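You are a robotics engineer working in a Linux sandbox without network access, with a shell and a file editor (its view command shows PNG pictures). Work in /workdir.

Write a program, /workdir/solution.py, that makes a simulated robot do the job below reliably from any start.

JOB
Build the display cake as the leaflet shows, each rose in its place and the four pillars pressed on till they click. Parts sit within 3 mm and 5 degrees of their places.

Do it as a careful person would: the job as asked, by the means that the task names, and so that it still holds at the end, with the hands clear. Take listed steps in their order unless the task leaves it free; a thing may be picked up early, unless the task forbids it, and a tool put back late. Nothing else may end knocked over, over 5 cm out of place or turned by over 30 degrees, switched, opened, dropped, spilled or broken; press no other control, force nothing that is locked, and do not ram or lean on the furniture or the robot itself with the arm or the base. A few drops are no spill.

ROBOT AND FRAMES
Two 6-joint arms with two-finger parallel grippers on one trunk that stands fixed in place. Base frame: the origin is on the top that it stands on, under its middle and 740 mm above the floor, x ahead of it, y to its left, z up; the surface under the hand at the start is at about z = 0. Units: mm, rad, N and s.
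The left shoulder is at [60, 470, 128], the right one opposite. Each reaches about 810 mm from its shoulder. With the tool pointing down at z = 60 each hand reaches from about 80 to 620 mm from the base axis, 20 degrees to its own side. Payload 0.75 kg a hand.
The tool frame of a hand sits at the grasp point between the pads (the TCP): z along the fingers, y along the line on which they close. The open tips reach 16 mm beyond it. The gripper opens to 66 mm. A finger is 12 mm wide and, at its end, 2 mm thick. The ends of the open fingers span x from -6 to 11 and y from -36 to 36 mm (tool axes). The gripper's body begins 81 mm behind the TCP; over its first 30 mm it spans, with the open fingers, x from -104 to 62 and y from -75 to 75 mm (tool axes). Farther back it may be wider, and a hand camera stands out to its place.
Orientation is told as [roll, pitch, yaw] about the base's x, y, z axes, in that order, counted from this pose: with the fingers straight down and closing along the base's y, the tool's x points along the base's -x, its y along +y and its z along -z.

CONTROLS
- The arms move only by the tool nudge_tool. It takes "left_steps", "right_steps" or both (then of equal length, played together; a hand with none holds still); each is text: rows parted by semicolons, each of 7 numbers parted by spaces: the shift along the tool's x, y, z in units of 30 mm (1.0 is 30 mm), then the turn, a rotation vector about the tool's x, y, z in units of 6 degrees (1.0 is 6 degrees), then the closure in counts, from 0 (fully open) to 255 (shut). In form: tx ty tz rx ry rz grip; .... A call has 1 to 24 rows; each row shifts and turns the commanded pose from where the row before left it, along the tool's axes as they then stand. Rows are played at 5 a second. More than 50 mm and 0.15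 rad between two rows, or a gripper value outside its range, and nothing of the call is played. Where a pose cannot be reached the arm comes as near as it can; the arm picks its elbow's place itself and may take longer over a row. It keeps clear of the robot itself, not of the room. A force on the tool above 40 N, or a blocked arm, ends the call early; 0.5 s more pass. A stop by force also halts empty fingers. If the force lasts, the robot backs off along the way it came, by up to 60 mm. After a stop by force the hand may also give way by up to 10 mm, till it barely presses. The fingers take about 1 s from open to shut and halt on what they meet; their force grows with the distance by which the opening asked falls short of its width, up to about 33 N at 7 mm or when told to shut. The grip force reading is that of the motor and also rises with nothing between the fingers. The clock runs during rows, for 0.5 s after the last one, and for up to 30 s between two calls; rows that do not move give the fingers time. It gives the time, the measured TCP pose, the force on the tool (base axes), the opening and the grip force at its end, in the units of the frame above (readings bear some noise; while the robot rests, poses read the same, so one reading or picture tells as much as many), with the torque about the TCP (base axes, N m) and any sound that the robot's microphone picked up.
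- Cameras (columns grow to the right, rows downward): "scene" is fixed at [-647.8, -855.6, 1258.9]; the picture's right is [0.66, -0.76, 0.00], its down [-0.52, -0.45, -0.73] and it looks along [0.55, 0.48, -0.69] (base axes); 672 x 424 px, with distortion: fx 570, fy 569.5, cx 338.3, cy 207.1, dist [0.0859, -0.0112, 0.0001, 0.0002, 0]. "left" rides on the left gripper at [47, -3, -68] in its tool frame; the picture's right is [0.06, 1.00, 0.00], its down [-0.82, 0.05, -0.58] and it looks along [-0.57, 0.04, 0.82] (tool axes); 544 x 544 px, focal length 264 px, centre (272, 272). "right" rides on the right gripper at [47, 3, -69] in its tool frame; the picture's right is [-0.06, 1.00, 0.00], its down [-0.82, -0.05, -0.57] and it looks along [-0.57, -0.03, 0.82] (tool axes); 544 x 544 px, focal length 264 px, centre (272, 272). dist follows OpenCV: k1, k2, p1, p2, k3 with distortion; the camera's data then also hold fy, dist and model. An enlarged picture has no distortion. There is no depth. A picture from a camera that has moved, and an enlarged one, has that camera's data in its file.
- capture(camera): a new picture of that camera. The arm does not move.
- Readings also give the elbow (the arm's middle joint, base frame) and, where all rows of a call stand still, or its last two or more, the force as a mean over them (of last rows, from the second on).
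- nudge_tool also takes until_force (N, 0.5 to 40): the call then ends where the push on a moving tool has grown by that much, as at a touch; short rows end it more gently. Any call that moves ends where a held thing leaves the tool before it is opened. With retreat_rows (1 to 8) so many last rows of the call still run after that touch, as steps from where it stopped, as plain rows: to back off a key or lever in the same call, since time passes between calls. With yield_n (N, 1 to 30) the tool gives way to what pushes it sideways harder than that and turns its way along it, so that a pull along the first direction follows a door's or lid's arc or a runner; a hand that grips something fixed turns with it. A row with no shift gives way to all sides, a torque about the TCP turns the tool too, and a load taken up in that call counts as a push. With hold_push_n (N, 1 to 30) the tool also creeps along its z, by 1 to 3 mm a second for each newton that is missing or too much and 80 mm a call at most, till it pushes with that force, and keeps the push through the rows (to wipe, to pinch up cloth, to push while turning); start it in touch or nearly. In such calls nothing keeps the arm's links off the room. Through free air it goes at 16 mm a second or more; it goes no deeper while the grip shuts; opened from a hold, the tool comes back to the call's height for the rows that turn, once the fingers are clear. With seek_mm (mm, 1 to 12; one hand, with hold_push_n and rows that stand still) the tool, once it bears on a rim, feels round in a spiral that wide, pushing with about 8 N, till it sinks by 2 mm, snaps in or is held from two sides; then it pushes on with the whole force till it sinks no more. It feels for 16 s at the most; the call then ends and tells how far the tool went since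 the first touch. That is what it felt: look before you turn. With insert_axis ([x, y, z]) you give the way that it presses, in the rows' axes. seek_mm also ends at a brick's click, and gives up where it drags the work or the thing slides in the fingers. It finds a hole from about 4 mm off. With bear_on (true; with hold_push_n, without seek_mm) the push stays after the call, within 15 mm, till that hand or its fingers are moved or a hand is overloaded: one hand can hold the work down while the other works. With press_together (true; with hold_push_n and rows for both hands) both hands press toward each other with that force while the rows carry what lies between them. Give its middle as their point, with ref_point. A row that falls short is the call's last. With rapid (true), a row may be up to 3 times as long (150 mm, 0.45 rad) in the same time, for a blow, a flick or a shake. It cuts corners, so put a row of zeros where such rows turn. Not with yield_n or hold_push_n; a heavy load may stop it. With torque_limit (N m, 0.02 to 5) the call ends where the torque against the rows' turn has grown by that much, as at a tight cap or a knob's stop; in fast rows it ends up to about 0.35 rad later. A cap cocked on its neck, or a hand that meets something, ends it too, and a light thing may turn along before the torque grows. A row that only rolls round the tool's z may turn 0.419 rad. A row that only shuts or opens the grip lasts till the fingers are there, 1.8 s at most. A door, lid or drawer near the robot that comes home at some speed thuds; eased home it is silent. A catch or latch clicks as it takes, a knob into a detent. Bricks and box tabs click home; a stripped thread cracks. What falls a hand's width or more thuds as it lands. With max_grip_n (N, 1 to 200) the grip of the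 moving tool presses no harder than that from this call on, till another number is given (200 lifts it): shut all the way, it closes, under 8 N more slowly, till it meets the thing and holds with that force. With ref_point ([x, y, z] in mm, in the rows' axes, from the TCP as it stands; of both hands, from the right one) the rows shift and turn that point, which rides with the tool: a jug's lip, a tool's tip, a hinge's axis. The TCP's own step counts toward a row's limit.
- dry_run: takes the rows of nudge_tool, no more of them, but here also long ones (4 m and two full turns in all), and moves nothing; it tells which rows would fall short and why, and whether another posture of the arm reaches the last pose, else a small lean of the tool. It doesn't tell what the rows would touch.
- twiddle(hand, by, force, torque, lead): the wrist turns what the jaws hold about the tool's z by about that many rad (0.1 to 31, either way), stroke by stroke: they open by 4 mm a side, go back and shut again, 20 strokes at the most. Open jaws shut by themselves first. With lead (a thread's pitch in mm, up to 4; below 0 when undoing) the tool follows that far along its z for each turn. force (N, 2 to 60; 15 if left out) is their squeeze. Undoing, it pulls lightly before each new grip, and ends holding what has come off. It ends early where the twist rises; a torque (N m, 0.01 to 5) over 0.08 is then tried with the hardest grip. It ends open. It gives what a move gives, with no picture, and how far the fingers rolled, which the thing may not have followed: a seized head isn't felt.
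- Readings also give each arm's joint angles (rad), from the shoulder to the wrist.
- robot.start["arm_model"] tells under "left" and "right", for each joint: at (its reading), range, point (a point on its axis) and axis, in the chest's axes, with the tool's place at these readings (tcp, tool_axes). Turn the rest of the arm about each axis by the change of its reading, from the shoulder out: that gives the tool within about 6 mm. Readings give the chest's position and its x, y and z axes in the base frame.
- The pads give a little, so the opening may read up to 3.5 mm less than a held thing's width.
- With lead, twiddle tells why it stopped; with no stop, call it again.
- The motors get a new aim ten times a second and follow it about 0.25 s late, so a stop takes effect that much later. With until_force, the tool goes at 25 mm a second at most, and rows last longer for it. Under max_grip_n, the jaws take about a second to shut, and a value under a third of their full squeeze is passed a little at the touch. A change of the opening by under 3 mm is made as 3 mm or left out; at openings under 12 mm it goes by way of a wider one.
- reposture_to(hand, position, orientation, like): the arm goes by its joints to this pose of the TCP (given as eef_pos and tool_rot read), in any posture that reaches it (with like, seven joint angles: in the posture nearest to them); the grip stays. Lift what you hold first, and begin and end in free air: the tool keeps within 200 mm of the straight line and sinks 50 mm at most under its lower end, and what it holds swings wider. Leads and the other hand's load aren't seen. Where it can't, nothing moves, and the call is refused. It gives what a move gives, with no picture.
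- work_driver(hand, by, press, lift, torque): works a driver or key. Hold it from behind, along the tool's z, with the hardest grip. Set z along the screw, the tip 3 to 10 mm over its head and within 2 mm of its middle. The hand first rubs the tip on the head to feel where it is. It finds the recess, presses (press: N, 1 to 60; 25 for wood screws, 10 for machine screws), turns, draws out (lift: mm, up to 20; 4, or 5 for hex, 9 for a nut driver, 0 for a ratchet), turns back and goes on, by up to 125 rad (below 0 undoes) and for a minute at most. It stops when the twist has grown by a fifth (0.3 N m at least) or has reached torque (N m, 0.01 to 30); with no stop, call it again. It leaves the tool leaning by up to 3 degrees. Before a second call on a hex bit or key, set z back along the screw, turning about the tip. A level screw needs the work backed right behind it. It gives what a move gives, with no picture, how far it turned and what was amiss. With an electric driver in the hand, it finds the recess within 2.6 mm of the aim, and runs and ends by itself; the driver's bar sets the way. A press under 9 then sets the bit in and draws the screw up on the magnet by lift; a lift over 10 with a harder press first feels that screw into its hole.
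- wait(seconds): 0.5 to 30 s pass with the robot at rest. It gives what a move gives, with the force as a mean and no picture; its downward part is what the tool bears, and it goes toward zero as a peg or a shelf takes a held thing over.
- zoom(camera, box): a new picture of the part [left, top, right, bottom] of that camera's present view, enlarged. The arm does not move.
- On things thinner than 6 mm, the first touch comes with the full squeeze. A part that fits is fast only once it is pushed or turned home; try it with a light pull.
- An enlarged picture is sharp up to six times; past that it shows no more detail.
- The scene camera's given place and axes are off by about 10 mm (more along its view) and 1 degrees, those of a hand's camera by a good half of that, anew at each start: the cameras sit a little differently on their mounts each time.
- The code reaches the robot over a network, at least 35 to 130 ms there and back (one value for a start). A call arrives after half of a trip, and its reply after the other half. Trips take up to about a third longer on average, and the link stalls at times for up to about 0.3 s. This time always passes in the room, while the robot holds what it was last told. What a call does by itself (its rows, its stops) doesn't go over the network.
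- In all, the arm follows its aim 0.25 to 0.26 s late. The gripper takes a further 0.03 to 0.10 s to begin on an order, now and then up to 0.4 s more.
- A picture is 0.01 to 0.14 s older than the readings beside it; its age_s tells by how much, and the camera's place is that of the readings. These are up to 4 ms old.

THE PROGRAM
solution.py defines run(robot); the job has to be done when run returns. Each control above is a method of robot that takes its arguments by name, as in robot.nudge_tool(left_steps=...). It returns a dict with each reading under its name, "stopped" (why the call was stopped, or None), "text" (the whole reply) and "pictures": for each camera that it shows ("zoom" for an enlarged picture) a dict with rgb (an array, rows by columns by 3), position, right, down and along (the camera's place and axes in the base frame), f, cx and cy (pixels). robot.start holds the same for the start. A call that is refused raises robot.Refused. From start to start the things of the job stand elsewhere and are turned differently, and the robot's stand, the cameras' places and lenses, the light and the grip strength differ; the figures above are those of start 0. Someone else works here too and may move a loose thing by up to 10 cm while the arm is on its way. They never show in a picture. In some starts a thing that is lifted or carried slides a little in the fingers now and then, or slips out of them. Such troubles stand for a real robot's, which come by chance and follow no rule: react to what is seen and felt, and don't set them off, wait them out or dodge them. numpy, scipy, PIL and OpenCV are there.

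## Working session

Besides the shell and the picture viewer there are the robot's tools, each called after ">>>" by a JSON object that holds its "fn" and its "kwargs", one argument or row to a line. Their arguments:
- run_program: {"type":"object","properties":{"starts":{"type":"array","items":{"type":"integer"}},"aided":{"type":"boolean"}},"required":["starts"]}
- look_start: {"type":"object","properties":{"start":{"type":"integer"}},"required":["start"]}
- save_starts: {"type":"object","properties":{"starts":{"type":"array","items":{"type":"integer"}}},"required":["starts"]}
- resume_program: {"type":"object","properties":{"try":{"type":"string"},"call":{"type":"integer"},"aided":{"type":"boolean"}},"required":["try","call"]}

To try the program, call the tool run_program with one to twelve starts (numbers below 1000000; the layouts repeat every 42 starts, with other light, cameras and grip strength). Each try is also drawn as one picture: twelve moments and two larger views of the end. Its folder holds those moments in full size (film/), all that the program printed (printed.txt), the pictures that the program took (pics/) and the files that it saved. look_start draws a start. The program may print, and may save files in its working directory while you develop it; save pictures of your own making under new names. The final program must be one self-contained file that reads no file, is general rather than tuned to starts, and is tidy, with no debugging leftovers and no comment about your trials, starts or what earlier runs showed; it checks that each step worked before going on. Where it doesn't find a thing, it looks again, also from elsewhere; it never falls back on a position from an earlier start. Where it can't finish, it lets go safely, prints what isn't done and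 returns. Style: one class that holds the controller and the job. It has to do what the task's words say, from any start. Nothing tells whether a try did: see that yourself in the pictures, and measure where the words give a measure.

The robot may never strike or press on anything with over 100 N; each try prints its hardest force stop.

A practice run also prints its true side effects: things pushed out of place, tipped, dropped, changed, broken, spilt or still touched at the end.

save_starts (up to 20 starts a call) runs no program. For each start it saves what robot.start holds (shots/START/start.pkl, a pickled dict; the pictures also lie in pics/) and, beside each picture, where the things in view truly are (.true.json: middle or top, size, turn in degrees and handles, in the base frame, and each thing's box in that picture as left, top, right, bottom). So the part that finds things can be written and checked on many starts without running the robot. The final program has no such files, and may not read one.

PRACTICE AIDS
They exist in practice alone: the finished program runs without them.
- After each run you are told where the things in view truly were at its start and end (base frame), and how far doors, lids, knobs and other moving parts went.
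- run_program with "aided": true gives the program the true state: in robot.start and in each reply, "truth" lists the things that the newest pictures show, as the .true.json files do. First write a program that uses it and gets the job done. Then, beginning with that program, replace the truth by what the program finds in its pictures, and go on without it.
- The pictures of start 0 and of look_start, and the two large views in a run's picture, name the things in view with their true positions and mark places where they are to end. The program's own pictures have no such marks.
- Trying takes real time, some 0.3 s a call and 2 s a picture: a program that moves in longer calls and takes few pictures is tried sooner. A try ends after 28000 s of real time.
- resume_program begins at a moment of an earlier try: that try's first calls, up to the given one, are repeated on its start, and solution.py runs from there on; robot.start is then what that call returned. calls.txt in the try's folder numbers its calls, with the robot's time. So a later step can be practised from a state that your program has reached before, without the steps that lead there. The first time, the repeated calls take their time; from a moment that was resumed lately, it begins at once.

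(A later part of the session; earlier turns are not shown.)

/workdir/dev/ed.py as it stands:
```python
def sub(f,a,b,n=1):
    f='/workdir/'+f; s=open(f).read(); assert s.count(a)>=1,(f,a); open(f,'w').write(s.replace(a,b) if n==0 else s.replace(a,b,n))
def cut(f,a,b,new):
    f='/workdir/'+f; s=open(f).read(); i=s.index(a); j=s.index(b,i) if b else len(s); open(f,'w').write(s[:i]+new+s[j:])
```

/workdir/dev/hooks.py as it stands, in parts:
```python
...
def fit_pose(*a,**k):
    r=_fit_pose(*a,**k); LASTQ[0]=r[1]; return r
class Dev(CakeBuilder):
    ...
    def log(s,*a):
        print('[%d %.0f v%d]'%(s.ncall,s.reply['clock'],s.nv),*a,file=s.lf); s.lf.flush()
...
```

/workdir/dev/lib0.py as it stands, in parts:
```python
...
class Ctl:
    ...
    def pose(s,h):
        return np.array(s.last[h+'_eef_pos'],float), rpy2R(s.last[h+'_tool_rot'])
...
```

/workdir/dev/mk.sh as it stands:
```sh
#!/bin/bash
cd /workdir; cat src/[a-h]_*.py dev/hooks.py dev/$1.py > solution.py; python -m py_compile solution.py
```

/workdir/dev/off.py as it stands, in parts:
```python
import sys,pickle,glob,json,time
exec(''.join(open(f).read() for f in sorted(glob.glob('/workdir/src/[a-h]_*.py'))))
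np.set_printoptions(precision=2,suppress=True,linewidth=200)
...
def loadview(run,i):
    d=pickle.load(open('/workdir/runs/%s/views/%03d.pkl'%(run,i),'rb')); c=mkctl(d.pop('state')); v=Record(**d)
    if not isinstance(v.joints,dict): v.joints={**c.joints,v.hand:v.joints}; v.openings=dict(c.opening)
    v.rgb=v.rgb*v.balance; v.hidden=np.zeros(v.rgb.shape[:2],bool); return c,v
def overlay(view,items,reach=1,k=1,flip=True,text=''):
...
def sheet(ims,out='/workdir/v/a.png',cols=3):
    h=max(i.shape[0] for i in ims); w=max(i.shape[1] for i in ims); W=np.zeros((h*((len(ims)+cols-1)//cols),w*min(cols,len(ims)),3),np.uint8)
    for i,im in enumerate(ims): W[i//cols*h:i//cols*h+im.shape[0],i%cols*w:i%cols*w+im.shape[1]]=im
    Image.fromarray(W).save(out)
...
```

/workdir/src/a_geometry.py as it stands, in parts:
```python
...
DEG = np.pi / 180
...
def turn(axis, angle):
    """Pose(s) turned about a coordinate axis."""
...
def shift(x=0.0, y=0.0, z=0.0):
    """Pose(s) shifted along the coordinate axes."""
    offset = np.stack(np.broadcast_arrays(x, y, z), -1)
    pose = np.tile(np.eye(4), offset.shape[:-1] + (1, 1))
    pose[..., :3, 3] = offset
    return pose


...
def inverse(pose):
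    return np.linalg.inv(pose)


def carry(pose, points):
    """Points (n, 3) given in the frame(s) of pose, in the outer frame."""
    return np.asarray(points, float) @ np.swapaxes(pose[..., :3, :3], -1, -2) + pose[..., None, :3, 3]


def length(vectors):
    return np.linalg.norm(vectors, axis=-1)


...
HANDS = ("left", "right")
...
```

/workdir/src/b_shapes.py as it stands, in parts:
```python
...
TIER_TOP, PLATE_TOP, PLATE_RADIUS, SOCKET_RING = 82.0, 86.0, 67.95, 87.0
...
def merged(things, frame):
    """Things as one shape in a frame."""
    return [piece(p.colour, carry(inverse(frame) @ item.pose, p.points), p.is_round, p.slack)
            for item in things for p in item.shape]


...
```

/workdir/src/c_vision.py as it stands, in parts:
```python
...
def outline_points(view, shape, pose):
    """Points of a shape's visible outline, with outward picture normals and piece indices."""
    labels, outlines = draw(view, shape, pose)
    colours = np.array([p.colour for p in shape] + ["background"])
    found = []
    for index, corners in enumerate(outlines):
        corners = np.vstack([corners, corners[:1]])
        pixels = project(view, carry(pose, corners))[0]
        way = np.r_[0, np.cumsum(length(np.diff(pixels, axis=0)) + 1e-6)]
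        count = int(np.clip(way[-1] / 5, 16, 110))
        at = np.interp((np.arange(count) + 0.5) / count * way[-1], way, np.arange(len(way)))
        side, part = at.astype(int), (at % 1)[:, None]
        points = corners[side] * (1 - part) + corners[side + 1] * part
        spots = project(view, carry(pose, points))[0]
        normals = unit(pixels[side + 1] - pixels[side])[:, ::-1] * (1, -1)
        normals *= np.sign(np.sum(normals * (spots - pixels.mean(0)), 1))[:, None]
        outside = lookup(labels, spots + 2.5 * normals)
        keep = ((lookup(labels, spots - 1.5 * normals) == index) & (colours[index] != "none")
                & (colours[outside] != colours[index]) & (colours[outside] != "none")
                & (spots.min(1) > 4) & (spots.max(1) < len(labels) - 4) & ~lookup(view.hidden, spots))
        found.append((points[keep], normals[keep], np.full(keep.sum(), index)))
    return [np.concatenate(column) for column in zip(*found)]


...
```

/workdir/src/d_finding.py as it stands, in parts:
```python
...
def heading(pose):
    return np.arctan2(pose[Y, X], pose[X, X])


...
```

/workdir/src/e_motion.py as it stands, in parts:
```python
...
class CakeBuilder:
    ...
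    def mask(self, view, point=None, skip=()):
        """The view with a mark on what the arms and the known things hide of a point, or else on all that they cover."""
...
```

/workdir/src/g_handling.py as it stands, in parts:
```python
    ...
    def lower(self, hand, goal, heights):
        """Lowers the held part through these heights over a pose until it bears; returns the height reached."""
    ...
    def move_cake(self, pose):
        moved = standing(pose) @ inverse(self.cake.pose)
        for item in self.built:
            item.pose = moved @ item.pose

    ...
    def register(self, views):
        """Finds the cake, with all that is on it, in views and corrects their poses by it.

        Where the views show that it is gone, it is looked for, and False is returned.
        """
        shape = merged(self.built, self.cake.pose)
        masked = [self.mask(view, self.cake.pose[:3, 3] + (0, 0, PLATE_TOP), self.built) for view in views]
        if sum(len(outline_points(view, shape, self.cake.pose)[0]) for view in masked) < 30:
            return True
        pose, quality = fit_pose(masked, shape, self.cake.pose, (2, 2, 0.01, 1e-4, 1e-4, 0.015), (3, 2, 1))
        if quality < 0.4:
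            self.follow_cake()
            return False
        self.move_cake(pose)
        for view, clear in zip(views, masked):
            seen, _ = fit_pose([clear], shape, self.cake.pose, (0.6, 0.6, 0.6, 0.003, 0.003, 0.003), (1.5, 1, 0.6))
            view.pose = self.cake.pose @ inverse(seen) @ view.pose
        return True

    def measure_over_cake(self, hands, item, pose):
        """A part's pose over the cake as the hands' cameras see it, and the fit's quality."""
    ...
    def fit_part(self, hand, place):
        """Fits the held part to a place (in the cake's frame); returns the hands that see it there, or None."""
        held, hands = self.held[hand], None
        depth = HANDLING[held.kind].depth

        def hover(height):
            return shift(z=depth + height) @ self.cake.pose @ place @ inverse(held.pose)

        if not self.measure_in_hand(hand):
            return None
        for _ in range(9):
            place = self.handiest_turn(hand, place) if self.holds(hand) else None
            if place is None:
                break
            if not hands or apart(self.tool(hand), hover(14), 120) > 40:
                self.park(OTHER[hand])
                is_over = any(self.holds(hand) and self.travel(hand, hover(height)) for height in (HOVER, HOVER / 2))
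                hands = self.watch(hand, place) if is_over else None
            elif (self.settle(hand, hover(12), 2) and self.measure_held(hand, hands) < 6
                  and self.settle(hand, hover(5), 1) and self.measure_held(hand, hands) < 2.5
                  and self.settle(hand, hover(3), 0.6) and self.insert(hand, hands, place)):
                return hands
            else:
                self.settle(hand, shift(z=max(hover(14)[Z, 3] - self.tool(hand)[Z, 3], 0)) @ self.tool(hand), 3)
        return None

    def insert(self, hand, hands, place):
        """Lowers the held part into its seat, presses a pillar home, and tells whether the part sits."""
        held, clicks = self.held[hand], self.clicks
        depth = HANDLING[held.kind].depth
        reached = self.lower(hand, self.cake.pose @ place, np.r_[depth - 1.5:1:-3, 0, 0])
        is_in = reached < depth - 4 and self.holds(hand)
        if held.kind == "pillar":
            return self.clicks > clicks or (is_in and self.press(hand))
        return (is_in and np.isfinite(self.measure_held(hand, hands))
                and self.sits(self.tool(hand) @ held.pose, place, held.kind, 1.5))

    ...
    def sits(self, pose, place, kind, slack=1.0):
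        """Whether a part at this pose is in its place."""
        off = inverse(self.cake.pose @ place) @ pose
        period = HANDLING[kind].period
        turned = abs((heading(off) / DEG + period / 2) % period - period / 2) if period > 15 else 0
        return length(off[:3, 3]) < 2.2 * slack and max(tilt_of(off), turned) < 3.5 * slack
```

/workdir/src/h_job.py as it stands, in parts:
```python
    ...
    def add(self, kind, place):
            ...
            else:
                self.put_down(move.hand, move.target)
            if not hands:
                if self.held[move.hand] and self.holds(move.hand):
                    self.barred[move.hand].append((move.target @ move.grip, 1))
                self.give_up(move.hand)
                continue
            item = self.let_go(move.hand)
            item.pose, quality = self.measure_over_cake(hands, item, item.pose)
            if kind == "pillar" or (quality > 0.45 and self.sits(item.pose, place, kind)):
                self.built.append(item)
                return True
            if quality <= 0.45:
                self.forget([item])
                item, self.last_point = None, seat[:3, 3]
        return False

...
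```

View /workdir/v/a.png

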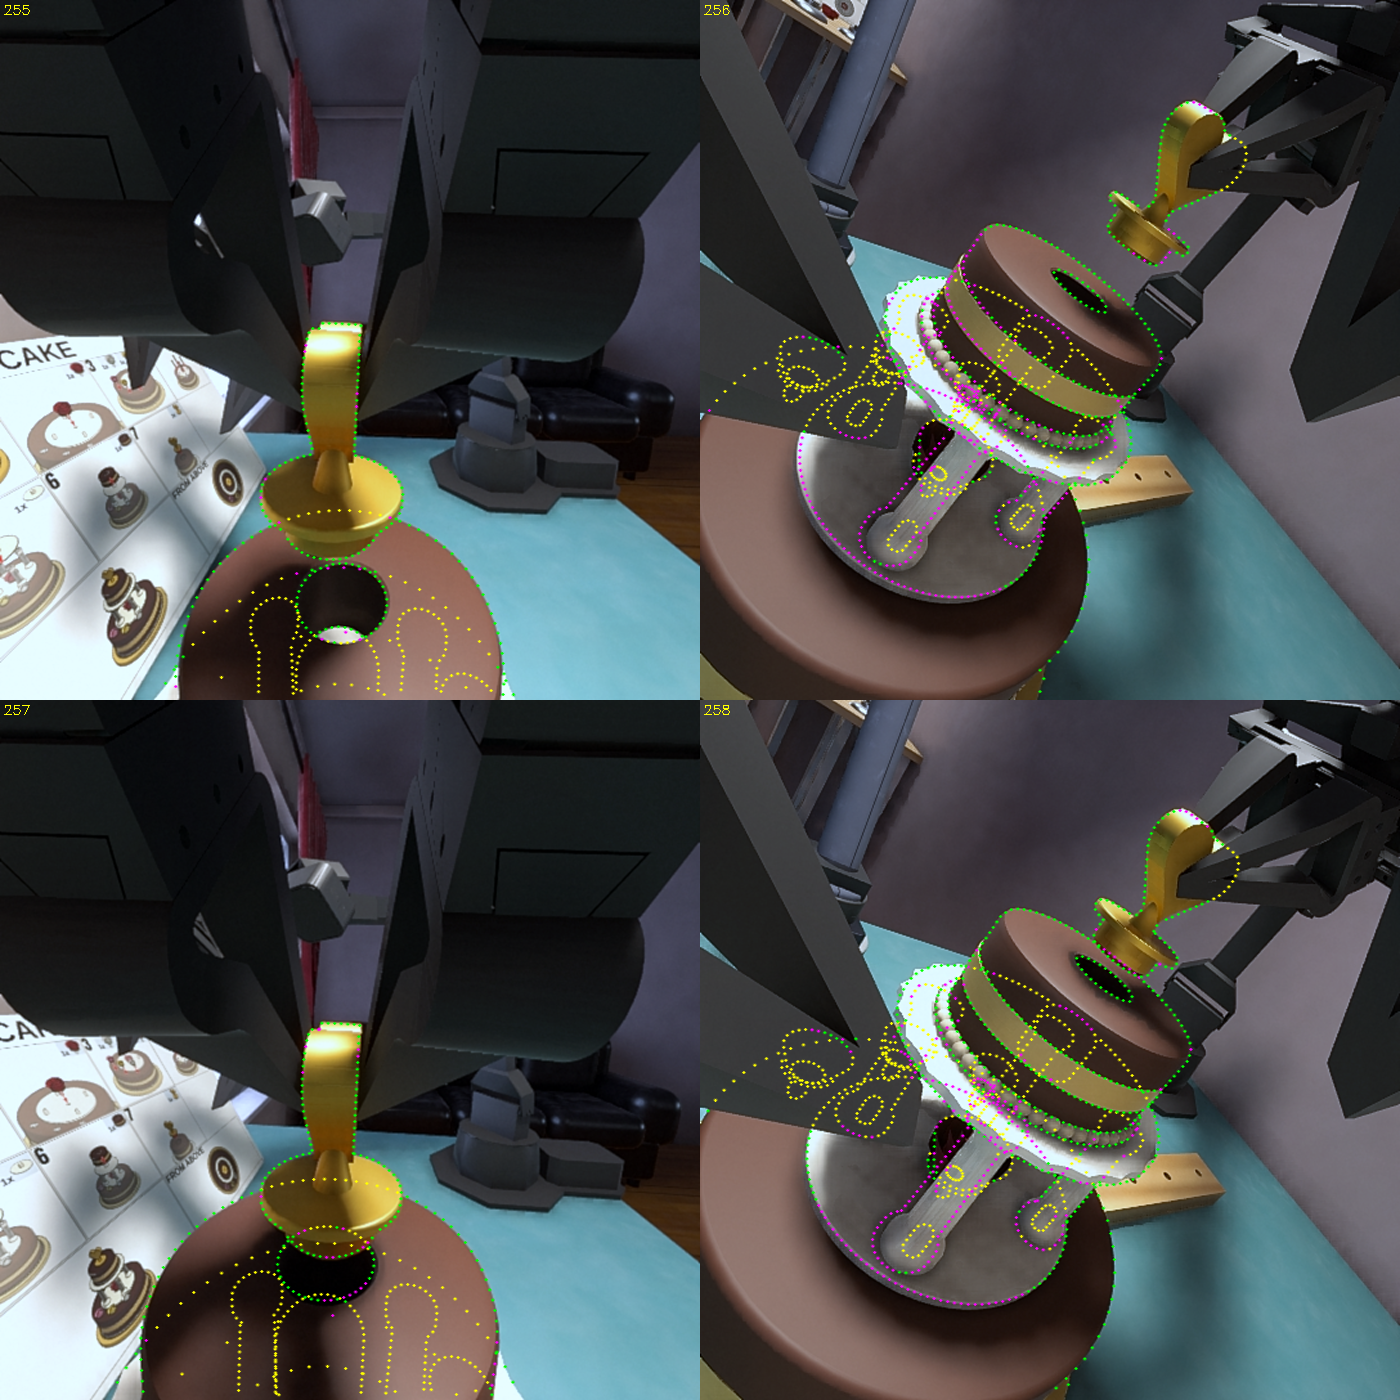

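```bash
cd /workdir; cat > dev/t62.py <<'E'
exec(open('/workdir/dev/off.py').read())
import os
for run in sys.argv[1:]:
    out=[]
    for n in ['step%d'%i for i in range(1,12)]+['end']:
        f='%s/%s.pkl'%(run,n)
        if os.path.exists(f):
            s=pickle.load(open(f,'rb'))[0]; out.append(s['cake'].pose[:2,3])
    out=np.array(out); print(run[-7:],np.round(out[0]),'x',np.round((out-out[0])[1:,0],1),'y',np.round((out-out[0])[1:,1],1))
E
python dev/t62.py runs/027_*; ls runs/027_start43; sed -n 1,12p runs/027_start43/calls.txt | cut -c1-200
```

```text
start42 [301.   4.] x [ 0.1  0.3  0.3  0.7 -1.9 -0.9  0.5 -0.8 -0.1 -0.3 -0.9] y [-0.3  0.6 -0.3 -0.1  0.5 -2.1 -1.5 -1.4 -1.7 -2.4 -1.7]
start43 [351. -50.] x [-0.1 -0.1  0.4  0.4 -0.8 -1.6 -1.7 -2.1 -1.7 -0.4 -0.7] y [ 0.1  0.1 -0.  -0.2 -2.6 -3.4 -3.7 -4.5 -4.5 -5.7 -6.2]
start44 [351.  47.] x [ 0.1  0.  -0.3  0.1 -0.3 -1.4 -1.2 -1.4 -2.1 -1.4 -1.5] y [-0.1  0.2  0.  -0.1 -0.4 -3.5 -3.1 -4.4 -4.3 -4.5 -4.2]
start45 [298. -51.] x [-0.1  0.2  0.4  0.2  0.   0.3 -0.5 -0.5 -0.7 -0.5 -0.5] y [-0.8 -0.2 -1.2 -0.5 -0.  -0.6 -1.1 -2.9 -2.1 -3.8 -2.2]
start46 [322. -45.] x [-82.  -82.2 -82.3 -82.2 -81.7 -82.6 -82.5 -83.2 -83.  -82.8 -82.9] y [-19.7 -19.6 -19.8 -19.7 -19.4 -20.7 -20.8 -22.9 -22.6 -25.  -23.8]
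start47 [342. -63.] x [-0.4 -0.1  0.7  0.9 -0.1 -0.7 -1.8 -2.3 -2.4 -2.4 -2.3] y [ 0.2  0.4 -0.4 -0.8 -1.7 -3.1 -4.5 -6.  -5.6 -6.4 -6.4]
start48 [251. -50.] x [ 0.4  0.2  0.1 -0.  -0.1 -0.6 -0.3 -0.6 -0.3 -0.5 -0.6] y [ 0.4  0.2  0.4  0.5  0.2 -1.1 -2.1 -2.4 -2.  -2.7 -2.4]
start49 [326.  -1.] x [-0.1  0.1 -0.3 -0.2 -0.8 -1.3 -1.5 -1.3 -1.4 -1.1 -1.3] y [-0.  -0.2 -1.3 -0.4 -2.1 -2.9 -3.  -2.9 -2.5 -3.  -2.8]
start50 [295. -50.] x [-0.1  0.2  0.4  0.1 -0.3  0.2 -0.1 -0.7 -0.9 -0.7 -0.7] y [ 0.   0.1  0.1  0.1 -0.9 -0.1 -0.9 -1.9 -2.1 -2.7 -2.3]
start51 [375. -70.] x [ 0.2  0.1 -0.2 -0.4  0.1 -1.3 -1.7 -1.8 -2.6 -2.1 -2.6] y [-0.   0.3  0.2  0.6 -0.4 -2.1 -2.8 -3.7 -2.9 -3.6 -3.6]
start52 [354. -49.] x [ 0.2  0.1  0.2  0.1  0.2  0.  -0.5 -0.6 -0.4 -0.2 -0.7] y [ 0.1  0.4  0.  -0.2 -0.3 -0.7 -1.6 -1.6 -1.3 -2.  -2. ]
start53 [345. -48.] x [-0.1 -0.1  0.   0.2 -1.1 -1.2 -2.  -2.3 -1.9 -2.4 -2.2] y [ 0.4  0.4 -0.6  0.2 -1.1 -2.3 -3.  -3.6 -3.4 -3.6 -3.7]
cal.pkl
calls.txt
end.pkl
film
film.png
log.txt
pics
printed.txt
solution.py
step1.pkl
step10.pkl
step11.pkl
step2.pkl
step3.pkl
step4.pkl
step5.pkl
step6.pkl
step7.pkl
step8.pkl
step9.pkl
survey.pkl
trace.pkl
views
1 1.0 s nudge_tool
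2 2.0 s nudge_tool
3 4.4 s nudge_tool
4 7.4 s nudge_tool
5 8.7 s wait
6 8.8 s zoom
7 12.0 s nudge_tool
8 13.3 s wait
9 13.4 s zoom
10 18.3 s nudge_tool
11 19.6 s wait
12 19.7 s zoom
```

```bash
cd /workdir; cat > dev/t63.py <<'E'
exec(open('/workdir/dev/off.py').read())
import re
for run in sys.argv[1:]:
    ids=[int(m) for m in re.findall(r' v(\d+)\] over cake',open('runs/%s/log.txt'%run).read())]
    for sig in (0.015,0.003,0.001):
        h0=None; hs=[]
        for n in ids:
            (c,a),(c2,b)=loadview(run,n-2),loadview(run,n-1)
            if a.hand==b.hand: continue
            c=c2
            if h0 is None: h0=h=heading(c.cake.pose)
            c.move_cake(shift(*c.cake.pose[:2,3])@turn(Z,h))
            shape=merged(c.built,c.cake.pose)
            masked=[c.mask(v,c.cake.pose[:3,3]+(0,0,PLATE_TOP),c.built) for v in (a,b)]
            pose,q=fit_pose(masked,shape,c.cake.pose,(2,2,.01,1e-4,1e-4,sig),(3,2,1))
            h=heading(pose); hs.append((h-h0)/DEG)
        print(run,sig,'max %.1f'%abs(np.array(hs)).max(),np.round(hs[3::4],1),flush=True)
E
(python dev/t63.py 027_start42 027_start48 > /tmp/a.txt &  python dev/t63.py 022_start8 022_start9 > /tmp/b.txt; wait); cat /tmp/a.txt /tmp/b.txt
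```

```text
027_start42 0.015 max 4.3 [ 0.   0.2  0.1  0.3  0.2 -0.4  2.1  2.5  1.3  3.   3.   3.1  3.   0.9  0.7 -0.   4.2]
027_start42 0.003 max 2.9 [ 0.   0.2  0.2  0.2  0.2 -0.1  0.6  2.2  1.8  1.8  1.9  2.2  2.6  2.7  2.   0.7  0.6]
027_start42 0.001 max 1.2 [0.  0.1 0.2 0.2 0.2 0.1 0.2 0.5 0.7 0.9 1.  1.1 1.1 1.2 1.1 0.9 0.9]
027_start48 0.015 max 1.7 [ 0.2  0.2  0.2  0.3  0.2  0.4  0.4  0.3  0.1  0.2 -0.2  0.9]
027_start48 0.003 max 0.5 [ 0.2  0.2  0.3  0.3  0.1  0.2  0.3  0.4  0.1  0.2 -0.1 -0.1]
027_start48 0.001 max 0.4 [0.1 0.2 0.2 0.2 0.2 0.2 0.3 0.4 0.2 0.2 0.1 0.1]
022_start8 0.015 max 2.2 [0.  0.1 0.9 0.6 1.9 1.9 1.7 1.2 0.9 1.4]
022_start8 0.003 max 2.0 [0.  0.1 0.6 0.6 1.4 1.8 1.8 1.3 1.1 1. ]
022_start8 0.001 max 1.2 [0.  0.  0.1 0.3 0.5 0.8 1.1 1.2 1.2 1.1]
022_start9 0.015 max 2.0 [ 0.3  0.3  1.7  1.7  0.8  0.7  0.3  0.4 -0.6  0.4  0.5]
022_start9 0.003 max 1.9 [ 0.2  0.2  1.3  1.7  1.3  0.6  0.4  0.3 -0.2  0.1  0.3]
022_start9 0.001 max 0.6 [0.1 0.1 0.3 0.5 0.6 0.6 0.5 0.4 0.3 0.3 0.3]
```

```bash
cd /workdir; cat > dev/t64.py <<'E'
exec(open('/workdir/dev/off.py').read())
for run in sys.argv[1:]:
    s=pickle.load(open(run+'/end.pkl','rb'))[0]; o=[]
    for t in s['built']:
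        if t.kind=='pillar':
            p=inverse(s['cake'].pose)@t.pose; peg=np.r_[np.sign(p[:2,3])*36,PLATE_TOP]
            o.append(str(np.round(p[:3,3]-peg,1))+' top'+str(np.round(carry(p,[(0,0,75)])[0][:2]-peg[:2],1)))
    print(run[-7:],' | '.join(o))
E
python dev/t64.py runs/027_* runs/022_start{8,9,7}; grep -E '=====|over cake|lower|press ' runs/027_start42/log.txt | sed -n '/pillar/,/upper plate/p' | cut -c1-180
```

```text
start42 [ 1.7 -1.8 -0.3] top[ 1.6 -2.1] | [0.9 0.8 0.2] top[1.2 0.4] | [-2.6 -3.  -0. ] top[-2.6 -2.6] | [-0.3 -0.7  0. ] top[-0.1 -0.9]
start43 [ 0.1 -0.   0.3] top[-0.1 -0. ] | [-0.2 -0.2  0.4] top[-0.1 -0.3] | [0.1 0.  0.5] top[0.7 1.4] | [-0.   0.8  0.5] top[0.3 0.4]
start44 [0.3 0.1 0.5] top[-0.  -0.3] | [ 0.1 -0.1  0.4] top[ 0.3 -0.2] | [-0.1 -0.2  0.4] top[-0.1 -0. ] | [-0.1  0.1  0.5] top[-0.1 -0.2]
start45 [0.3 0.1 0.5] top[ 0.2 -0.1] | [-0.1  0.   0.4] top[-0.  -0.1] | [-0.3 -0.4  0.4] top[0.3 1.1] | [-0.1  0.   0.3] top[ 0.4 -0.8]
start46 [ 0.2 -2.1  0.4] top[ 0.2 -2.3] | [ 0.3 -0.1  0.8] top[ 0.4 -0.5] | [-0.5 -1.  -0.1] top[-0.8 -1.6] | [-0.3  0.6 -0. ] top[-0.1 -0.4]
start47 [ 0.1 -0.   0.5] top[ 0.1 -0.2] | [-0.3  0.   0.4] top[-0.1 -0.2] | [-0.   0.1  0.5] top[0.2 0.7] | [ 0.1 -0.   0.5] top[0.1 0.1]
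start48 [ 0.3 -0.2  0.5] top[ 0.4 -0.2] | [ 0.  -0.   0.4] top[0.3 0. ] | [-0.2 -0.2  0.4] top[0.2 0.2] | [-0.1  0.1  0.5] top[ 0.  -0.1]
start49 [ 0.2 -0.3  0.4] top[ 0.4 -0.6] | [ 0.  -0.   0.5] top[ 0.3 -0.3] | [-0.2 -0.4  0.5] top[ 0.1 -0.3] | [-0.1 -0.1  0.4] top[-0.  -0.3]
start50 [ 0.2 -0.1  0.5] top[-0.1 -0.5] | [-0.   0.1  0.5] top[ 0.  -0.3] | [-0.  -0.3  0.4] top[-0.1 -0.2] | [-0.3  0.3  0.5] top[ 0.3 -0.5]
start51 [ 0.4 -0.   0.3] top[ 0.3 -0.6] | [-0.1 -0.4  0.7] top[ 0.2 -0.5] | [ 0.  -0.4  0.3] top[0.4 0.4] | [-0.2  0.5  0.4] top[ 0.2 -1. ]
start52 [0.2 0.1 0.5] top[-0.1 -0.5] | [-0.1 -0.   0.6] top[ 0.2 -0.6] | [ 0.  -0.1  0.3] top[0.2 0.2] | [ 0.1 -0.1  0.5] top[-0.  -0.2]
start53 [0.4 0.1 0.6] top[ 0.1 -0.4] | [0.1 0.  0.7] top[ 0.2 -0.2] | [-0.  -0.1  0.5] top[0.2 0.1] | [ 0.1 -0.1  0.6] top[ 0.1 -0.2]
_start8 [ 0.5 -0.8  0.3] top[ 0.3 -0.8] | [0.1 0.1 0.2] top[0.3 0.2] | [-0.3 -0.5  0.4] top[-0.1  0.3] | [-0.3  0.2  0.4] top[-0.2 -0.1]
_start9 [-1.3  0.8  1.1] top[-1.4  0.8] | [-0.4  0.3  0.8] top[-0.3  0.3] | [0.8 1.3 0.8] top[1.5 3.1] | [ 0.7 -0.1  0.5] top[0.6 0.1]
_start7 [0.4 1.5 0.9] top[0.2 1.4] | [-0.1 -0.2  0.8] top[ 0.2 -0.3] | [ 0.2 -0.1  0.5] top[0.8 1.5] | [0.3 0.  0.6] top[0.3 0.1]
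[394 550 v100] ===== pillar
[429 602 v108] over cake q=0.85 at [ 0.1 -0.8 49. ] lean [-0.7 -0.9] head 73.7 surprise [ 0.5  1.   0.2 -0.  -0.3 -0.2] cake moved [-1.4  1.2 -0.3]
[433 605 v110] over cake q=0.86 at [-0.7 -0.2 24.9] lean [-0.3  0.1] head 73.9 surprise [ 0.1 -0.1 -0.1 -0.1  0.2 -0.6] cake moved [ 0.2 -0.2 -0. ]
[439 610 v112] over cake q=0.88 at [ 0.1  0.8 18.5] lean [-0.2  0.1] head 74.8 surprise [ 0.3 -0.2  0.1 -0.1  0.   0. ] cake moved [ 0.3 -0.1  0.3]
[452 621 v112] lower (1.5, array([ 0.9,  0. ,  1.5,  0.3, -0.4, -0.1]), array([ 0.1, -1.9,  6.2])) 
[457 626 v112] press True
[462 630 v114] over cake q=0.77 at [ 1.7 -1.8 -0.3] lean [-0.1 -0.2] head 77.4 surprise [ 1.7 -0.7 -0.7  1.6 -1.1  0.3] cake moved [-1.7 -0.3 -0.5]
[462 630 v114] ===== pillar
[499 674 v119] lower (-0.7, array([ 0.7, -0. , -1. ,  0.2,  0. , -0.1]), array([-0.2,  0.6,  3.7])) 
[533 718 v127] over cake q=0.86 at [-1.5  2.6 44.2] lean [-0.9  0. ] head 103.6 surprise [-0.4  0.7  0.4  0.2  0.3  0.1] cake moved [-0.2 -1.5  1.7]
[538 722 v129] over cake q=0.85 at [-2.2 -0.5 23.7] lean [0.1 0.2] head 105.1 surprise [-0.5  1.1 -0.6 -0.1  0.2 -0.3] cake moved [ 0.1  0.2 -0.1]
[546 728 v131] over cake q=0.84 at [-0.4  0.7 17.7] lean [0.2 0. ] head 104.8 surprise [ 0.3 -0.1  0.3  0.   0.1 -0.1] cake moved [0.1 0.1 0.1]
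[563 742 v131] lower (1.8, array([ 0.6, -0.5,  1.8, -0.2, -0.3, -0. ]), array([ 0.1, -0.9,  2. ])) 
[566 745 v131] press True
[571 749 v133] over cake q=0.84 at [0.9 0.8 0.2] lean [ 0.2 -0.3] head 106.2 surprise [ 1.5 -0.4 -0.1  1.2 -1.6  0.5] cake moved [-0.5 -1.  -0. ]
[571 749 v133] ===== pillar
[605 804 v138] lower (0.4, array([-0.4,  0.7, -0.1,  0.1,  0.2,  0.3]), array([0.4, 0.7, 1.4])) 
[639 847 v146] over cake q=0.75 at [-3.4 -0.1 46.2] lean [-0.3 -1.1] head 76.8 surprise [ 1.3  0.2  0.4 -0.1 -0.9  1.2] cake moved [0.7 1.2 1.2]
[644 851 v148] over cake q=0.74 at [ 1.1  0.6 25.2] lean [ 0.3 -0.2] head 75.0 surprise [ 0.4  0.  -0.8  0.4 -0.1  0. ] cake moved [ 0.1  0.1 -0.1]
[649 855 v150] over cake q=0.70 at [-1.4 -0.9 16.6] lean [1.  0.6] head 75.4 surprise [-0.4  0.3  0.   0.5  0.7  0.5] cake moved [ 0.  -0.   0.2]
[655 860 v150] lower (11.9, array([ 1.8, -0.7, 11.9, -0.1, -0.8, -0.1]), array([ 1. , -2.7, 11.3])) 
[660 864 v152] over cake q=0.72 at [ 0.7  0.3 23.9] lean [-0.5  0.3] head 75.1 surprise [-0.2 -0.4  0.3 -0.4  0.1  0. ] cake moved [-0.1 -0.3 -0.1]
[667 870 v154] over cake q=0.67 at [-1.1  0.1 16.8] lean [ 0.3 -0.2] head 75.1 surprise [-0.   0.5 -0.2  0.5 -0.1 -0.1] cake moved [ 0.   0.2 -0. ]
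[676 877 v154] lower (1.4, array([ 1. ,  0.1,  1.4,  0.2, -0.4,  0. ]), array([0.3, 0.7, 3.8])) 
[681 882 v154] press True
[686 887 v156] over cake q=0.83 at [-2.6 -3.  -0. ] lean [-0.   0.3] head 75.8 surprise [-0.9 -0.1  0.4  0.5 -0.2 -0.2] cake moved [1.1 0.2 0.7]
[686 887 v156] ===== pillar
[719 932 v161] lower (0.4, array([-0.7,  1. , -0. ,  0.1,  0.1,  0.3]), array([-1.2, -1.4,  1.6])) 
[752 973 v169] over cake q=0.87 at [ 1.9 -0.8 44.4] lean [-1.2 -0.3] head 106.5 surprise [-0.3  0.5 -0.2  0.3 -0.5 -0.3] cake moved [-1.4 -0.1 -1.5]
[756 976 v171] over cake q=0.80 at [-0.7  0.4 23.1] lean [ 0.4 -1.4] head 105.2 surprise [ 0.7 -0.1  0.   0.  -1.3 -0.4] cake moved [-0.2  0.1 -0.2]
[762 981 v173] over cake q=0.82 at [-0.1 -0.1 17.8] lean [-0.1 -0.6] head 105.1 surprise [ 0.   0.1  0.   0.2 -0.4 -0.1] cake moved [ 0.2 -0.1  0.2]
[770 987 v173] lower (1.6, array([ 0.5, -0.1,  1.6,  0.2, -0.5, -0.1]), array([0.6, 0.2, 4.9])) 
[773 990 v173] press True
[778 994 v175] over cake q=0.85 at [-0.3 -0.7  0. ] lean [ 0.2 -0.2] head 105.0 surprise [ 0.7  1.  -0.3  1.  -0.9 -0.9] cake moved [-0.  -0.1  0.1]
[778 994 v175] ===== upper plate
```

```bash
cd /workdir; cat > dev/t65.py <<'E'
exec(open('/workdir/dev/off.py').read())
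run=sys.argv[1]; ims=[]
for i in map(int,sys.argv[2:]):
    c,v=loadview(run,i); shape=merged(c.built,c.cake.pose)
    m=c.mask(v,c.cake.pose[:3,3]+(0,0,PLATE_TOP),c.built)
    p,q=fit_pose([m],shape,c.cake.pose,(2,2,.01,1e-4,1e-4,1e-4),(3,2,1))
    print(i,v.hand,np.round((p-c.cake.pose)[:2,3],1),round(q,2))
    ims.append(overlay(m,[(shape,p)],k=750/len(v.rgb),text=i))
sheet(ims,cols=2)
E
python dev/t65.py 027_start42 112 113 154 155
```

```text
112 left [-1.3 -0.1] 0.85
113 right [ 0.2 -2.6] 0.8
154 left [0.9 0.9] 0.78
155 right [ 0.8 -0.9] 0.71
```

View /workdir/v/a.png

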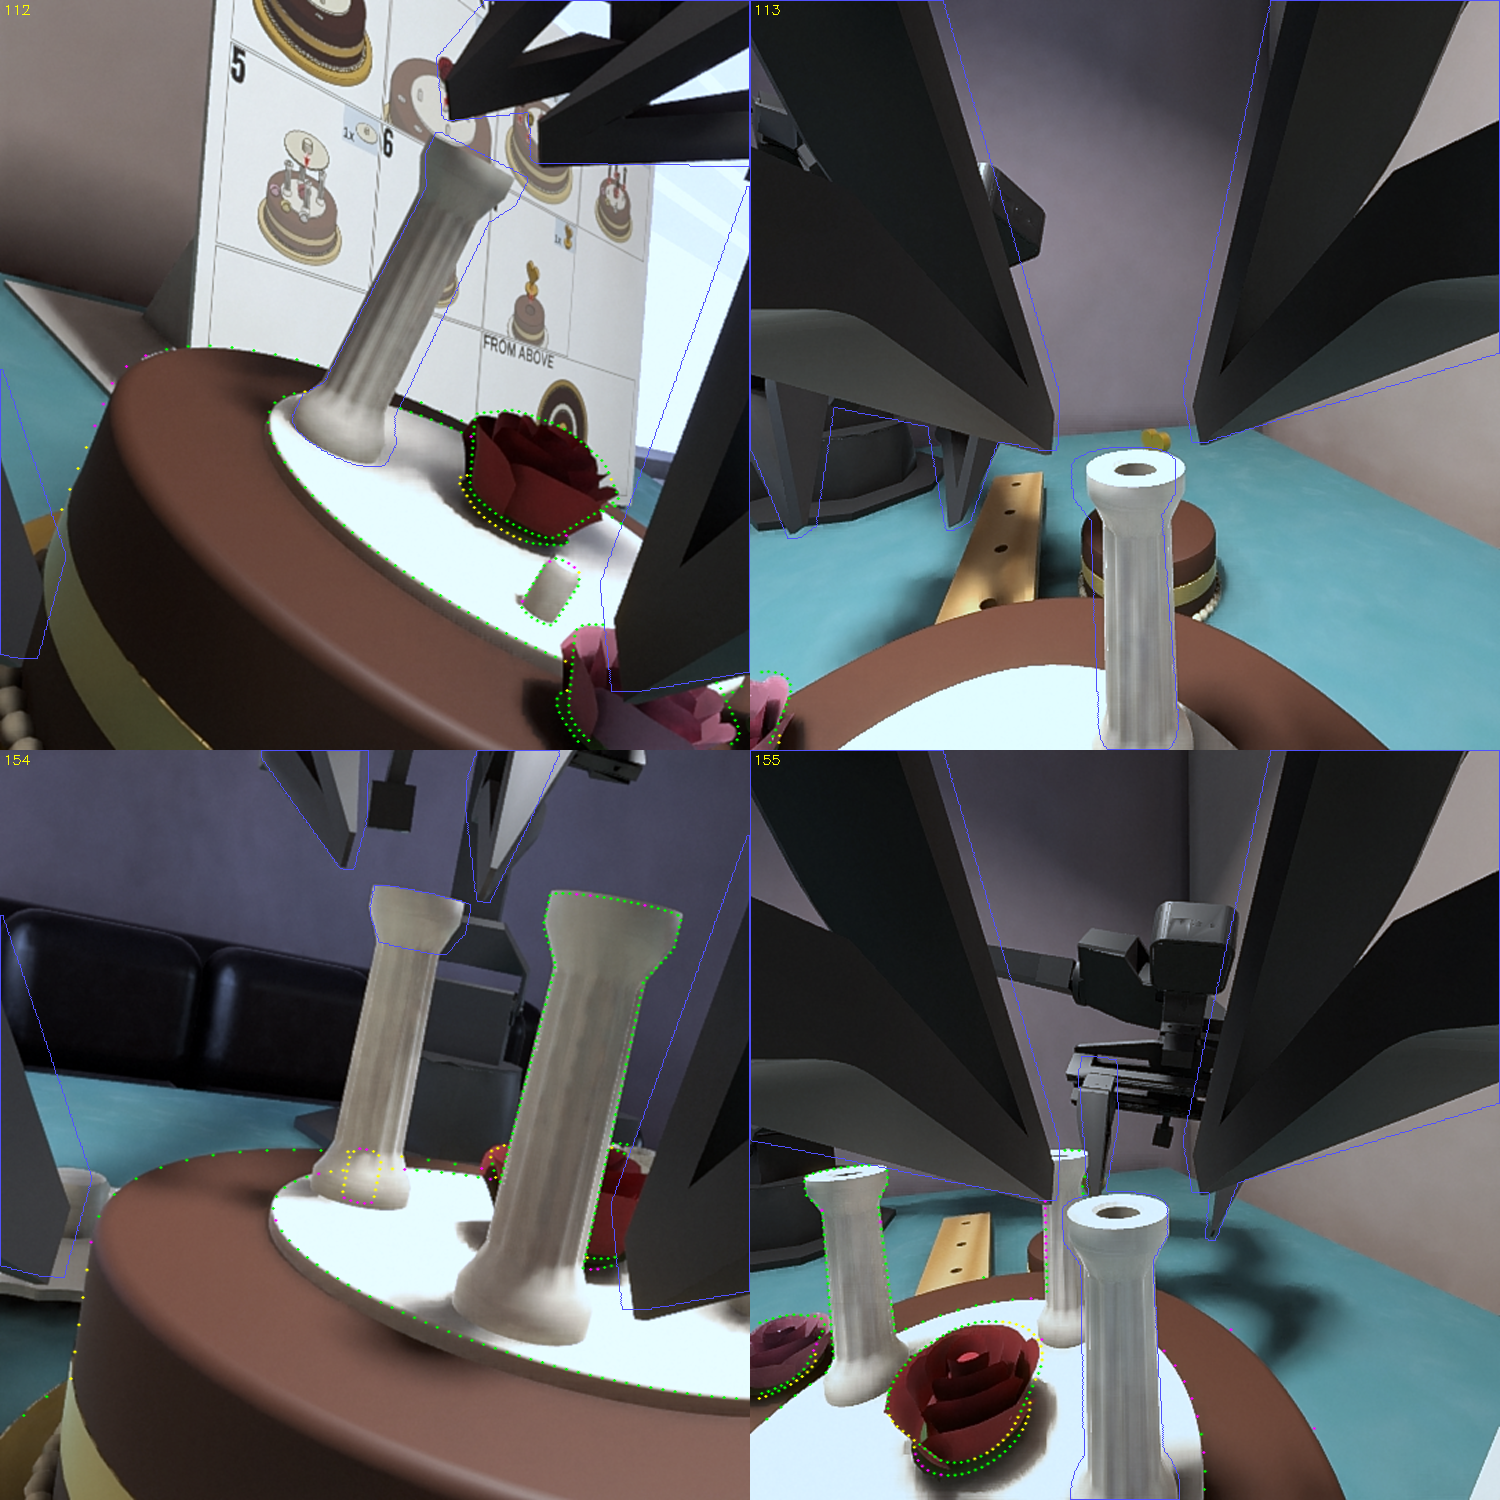

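```bash
cd /workdir; cp -r src src_bak_0700; cat > dev/t66.py <<'E'
import sys
SRC=sys.argv[1]
exec(open('/workdir/dev/off.py').read().replace('/workdir/src/','/workdir/%s/'%SRC))
import re
NEW=SRC=='src'; errs=[]
for run in sys.argv[2:]:
    log=open('runs/%s/log.txt'%run).read()
    ids=[int(m) for m in re.findall(r' v(\d+)\] add pillar True',log)]
    h0=heading(pickle.load(open('runs/%s/step2.pkl'%run,'rb'))[0]['cake'].pose); o=[]
    for n in ids:
        (c,a),(c2,b)=loadview(run,n-2),loadview(run,n-1)
        if a.hand==b.hand: continue
        c=c2; item=c.things[-1]
        def nominal(p):
            p=inverse(c.cake.pose)@p; return c.cake.pose@shift(*np.sign(p[:2,3])*36,PLATE_TOP+0.4)
        if NEW:
            c.move_cake(shift(*c.cake.pose[:2,3])@turn(Z,h0))
            for t in c.built:
                if t.kind=='pillar': t.pose=nominal(t.pose)
        it=iter([a,b]); c.look=lambda *k:next(it); c.follow_cake=lambda:None
        p,q=c.measure_over_cake(HANDS,item,item.pose)
        e=(inverse(nominal(p))@p)[:2,3]; errs.append(length(e)); o.append('%.1f'%errs[-1])
    print(run,*o,flush=True)
print('rms %.2f max %.1f'%(np.sqrt(np.mean(np.square(errs))),max(errs)))
E
python - <<'E'
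import sys; sys.path.insert(0,'/workdir/dev')
from ed import *
sub('src/c_vision.py',"""        way = np.r_[0, np.cumsum(length(np.diff(pixels, axis=0)) + 1e-6)]
""","""        ends = np.array([pixels[:-1], pixels[1:]])
        in_sight = np.all((ends.max(0) > 0) & (ends.min(0) < len(labels)), 1)
        way = np.r_[0, np.cumsum(np.minimum(length(ends[1] - ends[0]), len(labels)) * in_sight + 1e-6)]
""")
sub('src/g_handling.py',"(2, 2, 0.01, 1e-4, 1e-4, 0.015), (3, 2, 1))","(2, 2, 0.01, 1e-4, 1e-4, 0.001), (4, 3, 2, 1))")
E
R=$(cd runs; ls -d 027_* 022_start{7,8,9}); (python dev/t66.py src_bak_0700 $R > /tmp/a.txt & python dev/t66.py src $R > /tmp/b.txt; wait); paste /tmp/a.txt /tmp/b.txt
```

```text
022_start7 1.5 0.3 0.2 0.3	022_start7 1.4 1.0 1.5 0.7
022_start8 0.9 0.2 0.6 0.4	022_start8 0.9 0.6 0.9 0.2
022_start9 1.6 0.5 1.5 0.7	022_start9 1.3 0.3 0.5 0.5
027_start42 2.5 1.2 4.0 0.7	027_start42 0.2 0.1 0.4 0.7
027_start43 0.1 0.3 0.1 0.8	027_start43 0.4 0.1 0.2 0.6
027_start44 0.3 0.2 0.2 0.2	027_start44 0.3 0.2 0.1 0.2
027_start45 0.3 0.1 0.5 0.1	027_start45 0.3 0.1 0.2 0.1
027_start46 2.1 0.3 1.1 0.6	027_start46 0.3 0.5 0.3 0.3
027_start47 0.1 0.3 0.1 0.1	027_start47 0.1 0.0 0.2 0.2
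027_start48 0.3 0.0 0.3 0.1	027_start48 0.1 0.0 0.1 0.0
027_start49 0.4 0.0 0.4 0.1	027_start49 0.2 0.0 0.1 0.2
027_start50 0.3 0.1 0.3 0.4	027_start50 0.3 0.2 0.3 0.4
027_start51 0.4 0.4 0.4 0.5	027_start51 0.3 0.0 0.2 0.8
027_start52 0.2 0.1 0.1 0.1	027_start52 0.6 0.1 0.0 0.0
027_start53 0.4 0.1 0.1 0.2	027_start53 0.4 0.1 0.1 0.0
rms 0.85 max 4.0	rms 0.48 max 1.5
```

```bash
cd /workdir; python - <<'E'
import sys; sys.path.insert(0,'/workdir/dev')
from ed import *
sub('dev/t63.py',"            shape=merged(c.built,c.cake.pose)\n","""            for t in c.built:
                if t.kind=='pillar': t.pose=c.cake.pose@shift(*np.sign((inverse(c.cake.pose)@t.pose)[:2,3])*36,PLATE_TOP+0.4)
            shape=merged(c.built,c.cake.pose)
""")
sub('dev/t63.py',"(3,2,1))","(4,3,2,1))")
E
(python dev/t63.py 027_start42 027_start48 022_start7 > /tmp/a.txt &  python dev/t63.py 022_start8 022_start9 022_start19 027_start46 > /tmp/b.txt; wait); cat /tmp/a.txt /tmp/b.txt; ls runs/022_start7/film | head -20
```

```text
027_start42 0.015 max 0.6 [ 0.1  0.1  0.1  0.2  0.2 -0.6 -0.1  0.2  0.1  0.3  0.3  0.2  0.2  0.3  0.3  0.   0.2]
027_start42 0.003 max 0.4 [ 0.   0.2  0.1  0.2  0.2 -0.3 -0.1  0.2  0.1  0.3  0.2  0.2  0.2  0.3  0.3  0.1  0.1]
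027_start42 0.001 max 0.3 [0.  0.1 0.1 0.2 0.2 0.1 0.  0.1 0.2 0.2 0.2 0.2 0.2 0.2 0.3 0.2 0.2]
027_start48 0.015 max 1.6 [ 0.2  0.2  0.2  0.2  0.   0.3  0.2  0.1  0.   0.  -0.2  1. ]
027_start48 0.003 max 0.2 [ 0.2  0.2  0.2  0.2  0.1  0.2  0.1  0.1  0.  -0.  -0.2 -0.1]
027_start48 0.001 max 0.2 [ 0.1  0.1  0.1  0.2  0.1  0.1  0.1  0.1  0.  -0.  -0.  -0.1]
022_start7 0.015 max 1.7 [-0.1  0.4  0.3  1.5  1.5  1.1  1.6  1.5  1.4  1.2  1.2]
022_start7 0.003 max 1.6 [-0.   0.3  0.3  1.3  1.6  1.3  1.6  1.5  1.4  1.3  1.2]
022_start7 0.001 max 1.4 [0.  0.1 0.3 0.4 0.7 0.8 1.1 1.3 1.4 1.4 1.3]
022_start8 0.015 max 2.0 [ 0.  -0.1  0.9  0.7  1.7  1.3  1.1  0.9  0.8  1.2]
022_start8 0.003 max 1.7 [ 0.  -0.1  0.7  0.7  1.3  1.3  1.3  1.   0.9  0.9]
022_start8 0.001 max 1.1 [ 0.1 -0.   0.1  0.4  0.6  0.8  1.1  1.   1.   0.9]
022_start9 0.015 max 2.4 [0.1 0.4 1.7 1.7 1.7 1.7 1.6 0.8 0.7 0.6 0.4]
022_start9 0.003 max 2.1 [0.2 0.2 1.2 1.6 1.9 1.7 1.6 1.  0.7 0.7 0.5]
022_start9 0.001 max 1.3 [0.1 0.1 0.3 0.5 0.7 1.  1.3 1.2 1.  0.9 0.8]
022_start19 0.015 max 1.0 [ 0.   0.1 -0.  -0.1 -0.6 -0.8 -0.8 -0.9 -1.  -1. ]
022_start19 0.003 max 1.0 [ 0.   0.1 -0.  -0.1 -0.6 -0.8 -0.8 -0.9 -1.  -1. ]
022_start19 0.001 max 0.9 [ 0.   0.1 -0.  -0.1 -0.2 -0.3 -0.6 -0.7 -0.8 -0.9]
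027_start46 0.015 max 0.6 [ 0.1  0.2  0.1  0.1  0.1  0.   0.  -0.  -0.1 -0.1  0.1 -0.3 -0.2 -0.3]
027_start46 0.003 max 0.4 [ 0.1  0.1  0.1  0.2  0.1  0.1  0.1 -0.  -0.1 -0.1  0.  -0.2 -0.3 -0.3]
027_start46 0.001 max 0.2 [ 0.   0.1  0.1  0.2  0.1  0.1  0.1  0.  -0.  -0.1 -0.1 -0.1 -0.2 -0.2]
00_0s.png
01_35s.png
02_81s.png
03_120s.png
04_173s.png
05_273s.png
06_423s.png
07_580s.png
08_760s.png
09_889s.png
10_1041s.png
11_1200s.png
```

```bash
cd /workdir; python - <<'E'
import sys; sys.path.insert(0,'/workdir/dev')
from ed import *
sub('src/g_handling.py',"1e-4, 1e-4, 0.001), (4, 3, 2, 1))","1e-4, 1e-4, 0.003), (4, 3, 2, 1))")
sub('src/h_job.py',"""            item.pose, quality = self.measure_over_cake(hands, item, item.pose)
            if kind == "pillar" or (quality > 0.45 and self.sits(item.pose, place, kind)):
""","""            item.pose, quality = self.measure_over_cake(hands, item, item.pose)
            if kind == "pillar":  # Its click has told that it is home.
                item.pose, quality = self.cake.pose @ place, 1.0
            if quality > 0.45 and self.sits(item.pose, place, kind):
""")
sub('src/g_handling.py','''        """Fits the held part to a place (in the cake's frame); returns the hands that see it there, or None."""
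''','''        """Fits the held part to a place (in the cake's frame); returns the hands that see it there, or None.

        When it has missed its seat repeatedly, the aim is varied a little.
        """
''')
sub('src/g_handling.py',"            return shift(z=depth + height) @ self.cake.pose","            return shift(*aside, depth + height) @ self.cake.pose")
sub('src/g_handling.py',"""        for _ in range(9):
            place = self.handiest_turn""","""        for attempt in range(9):
            aside = self.random.uniform(-1.5, 1.5, 2) * (attempt > 3)
            place = self.handiest_turn""")
sub('src/g_handling.py',"self.insert(hand, hands, place)):","self.insert(hand, hands, place, aside)):")
sub('src/g_handling.py',"def insert(self, hand, hands, place):","def insert(self, hand, hands, place, aside):")
sub('src/g_handling.py',"self.lower(hand, self.cake.pose @ place, np.r_","self.lower(hand, shift(*aside) @ self.cake.pose @ place, np.r_")
E
cat dev/t36.py | head -40
```

```text
exec(open('/workdir/dev/off.py').read())
import os,re
NAME={'red paste rose':'red rose','pink paste rose':'pink rose','yellow paste rose':'yellow rose','white paste rose':'white rose','heart topper':'topper','cake pillar':'pillar','flower block':'block','upper plate':'upper plate','top tier':'top tier'}
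def truth(k):
    T={}
    for f in glob.glob(f'/workdir/shots/{k%42}/pics/*.true.json'):
        for t in json.load(open(f))['things']:
            if t['name'] in NAME: T[(NAME[t['name']],tuple(t['centre']))]=t
    return T
for run in sys.argv[1:]:
    cal=pickle.load(open(f'/workdir/runs/{run}/cal.pkl','rb'))[0]; sv=pickle.load(open(f'/workdir/runs/{run}/survey.pkl','rb'))[0]
    views=[loadview(run,i)[1] for i in range(cal['nv'],sv['nv'])]
    c=mkctl(cal); c.joints=sv['joints']; c.things+=[t for t in sv['things'] if t.kind=='leaflet']
    views=[c.mask(v,skip=c.known('unknown')) for v in views]
    c.table=table_limits(views); print(c.table.ravel(),sv['table'].ravel())
    t=time.time(); c.collect(views); T=truth(int(re.search(r'start(\d+)',run)[1])); out=[]
    for it in c.loose():
        m=middle_of(it.shape,it.pose); d,tt=min([(length(m-np.array(p)),tt['tilt']) for (k,p),tt in T.items() if k==it.kind]+[(999,0)])
        if d>10 or not it.is_sure or abs(tilt_of(it.pose)-tt)>12: out.append((it.kind,it.is_sure,np.round(m),'d %.0f tilt %.0f/%.0f'%(d,tilt_of(it.pose),tt)))
    print(run,'%.0fs'%(time.time()-t),'missing',[k for k in LOOSE if c.missing(k)],out)
```

```bash
cd /workdir; dev/mk.sh x6; rm -rf runs/00* runs/01*; du -sh runs
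```

```text
16G	runs
```

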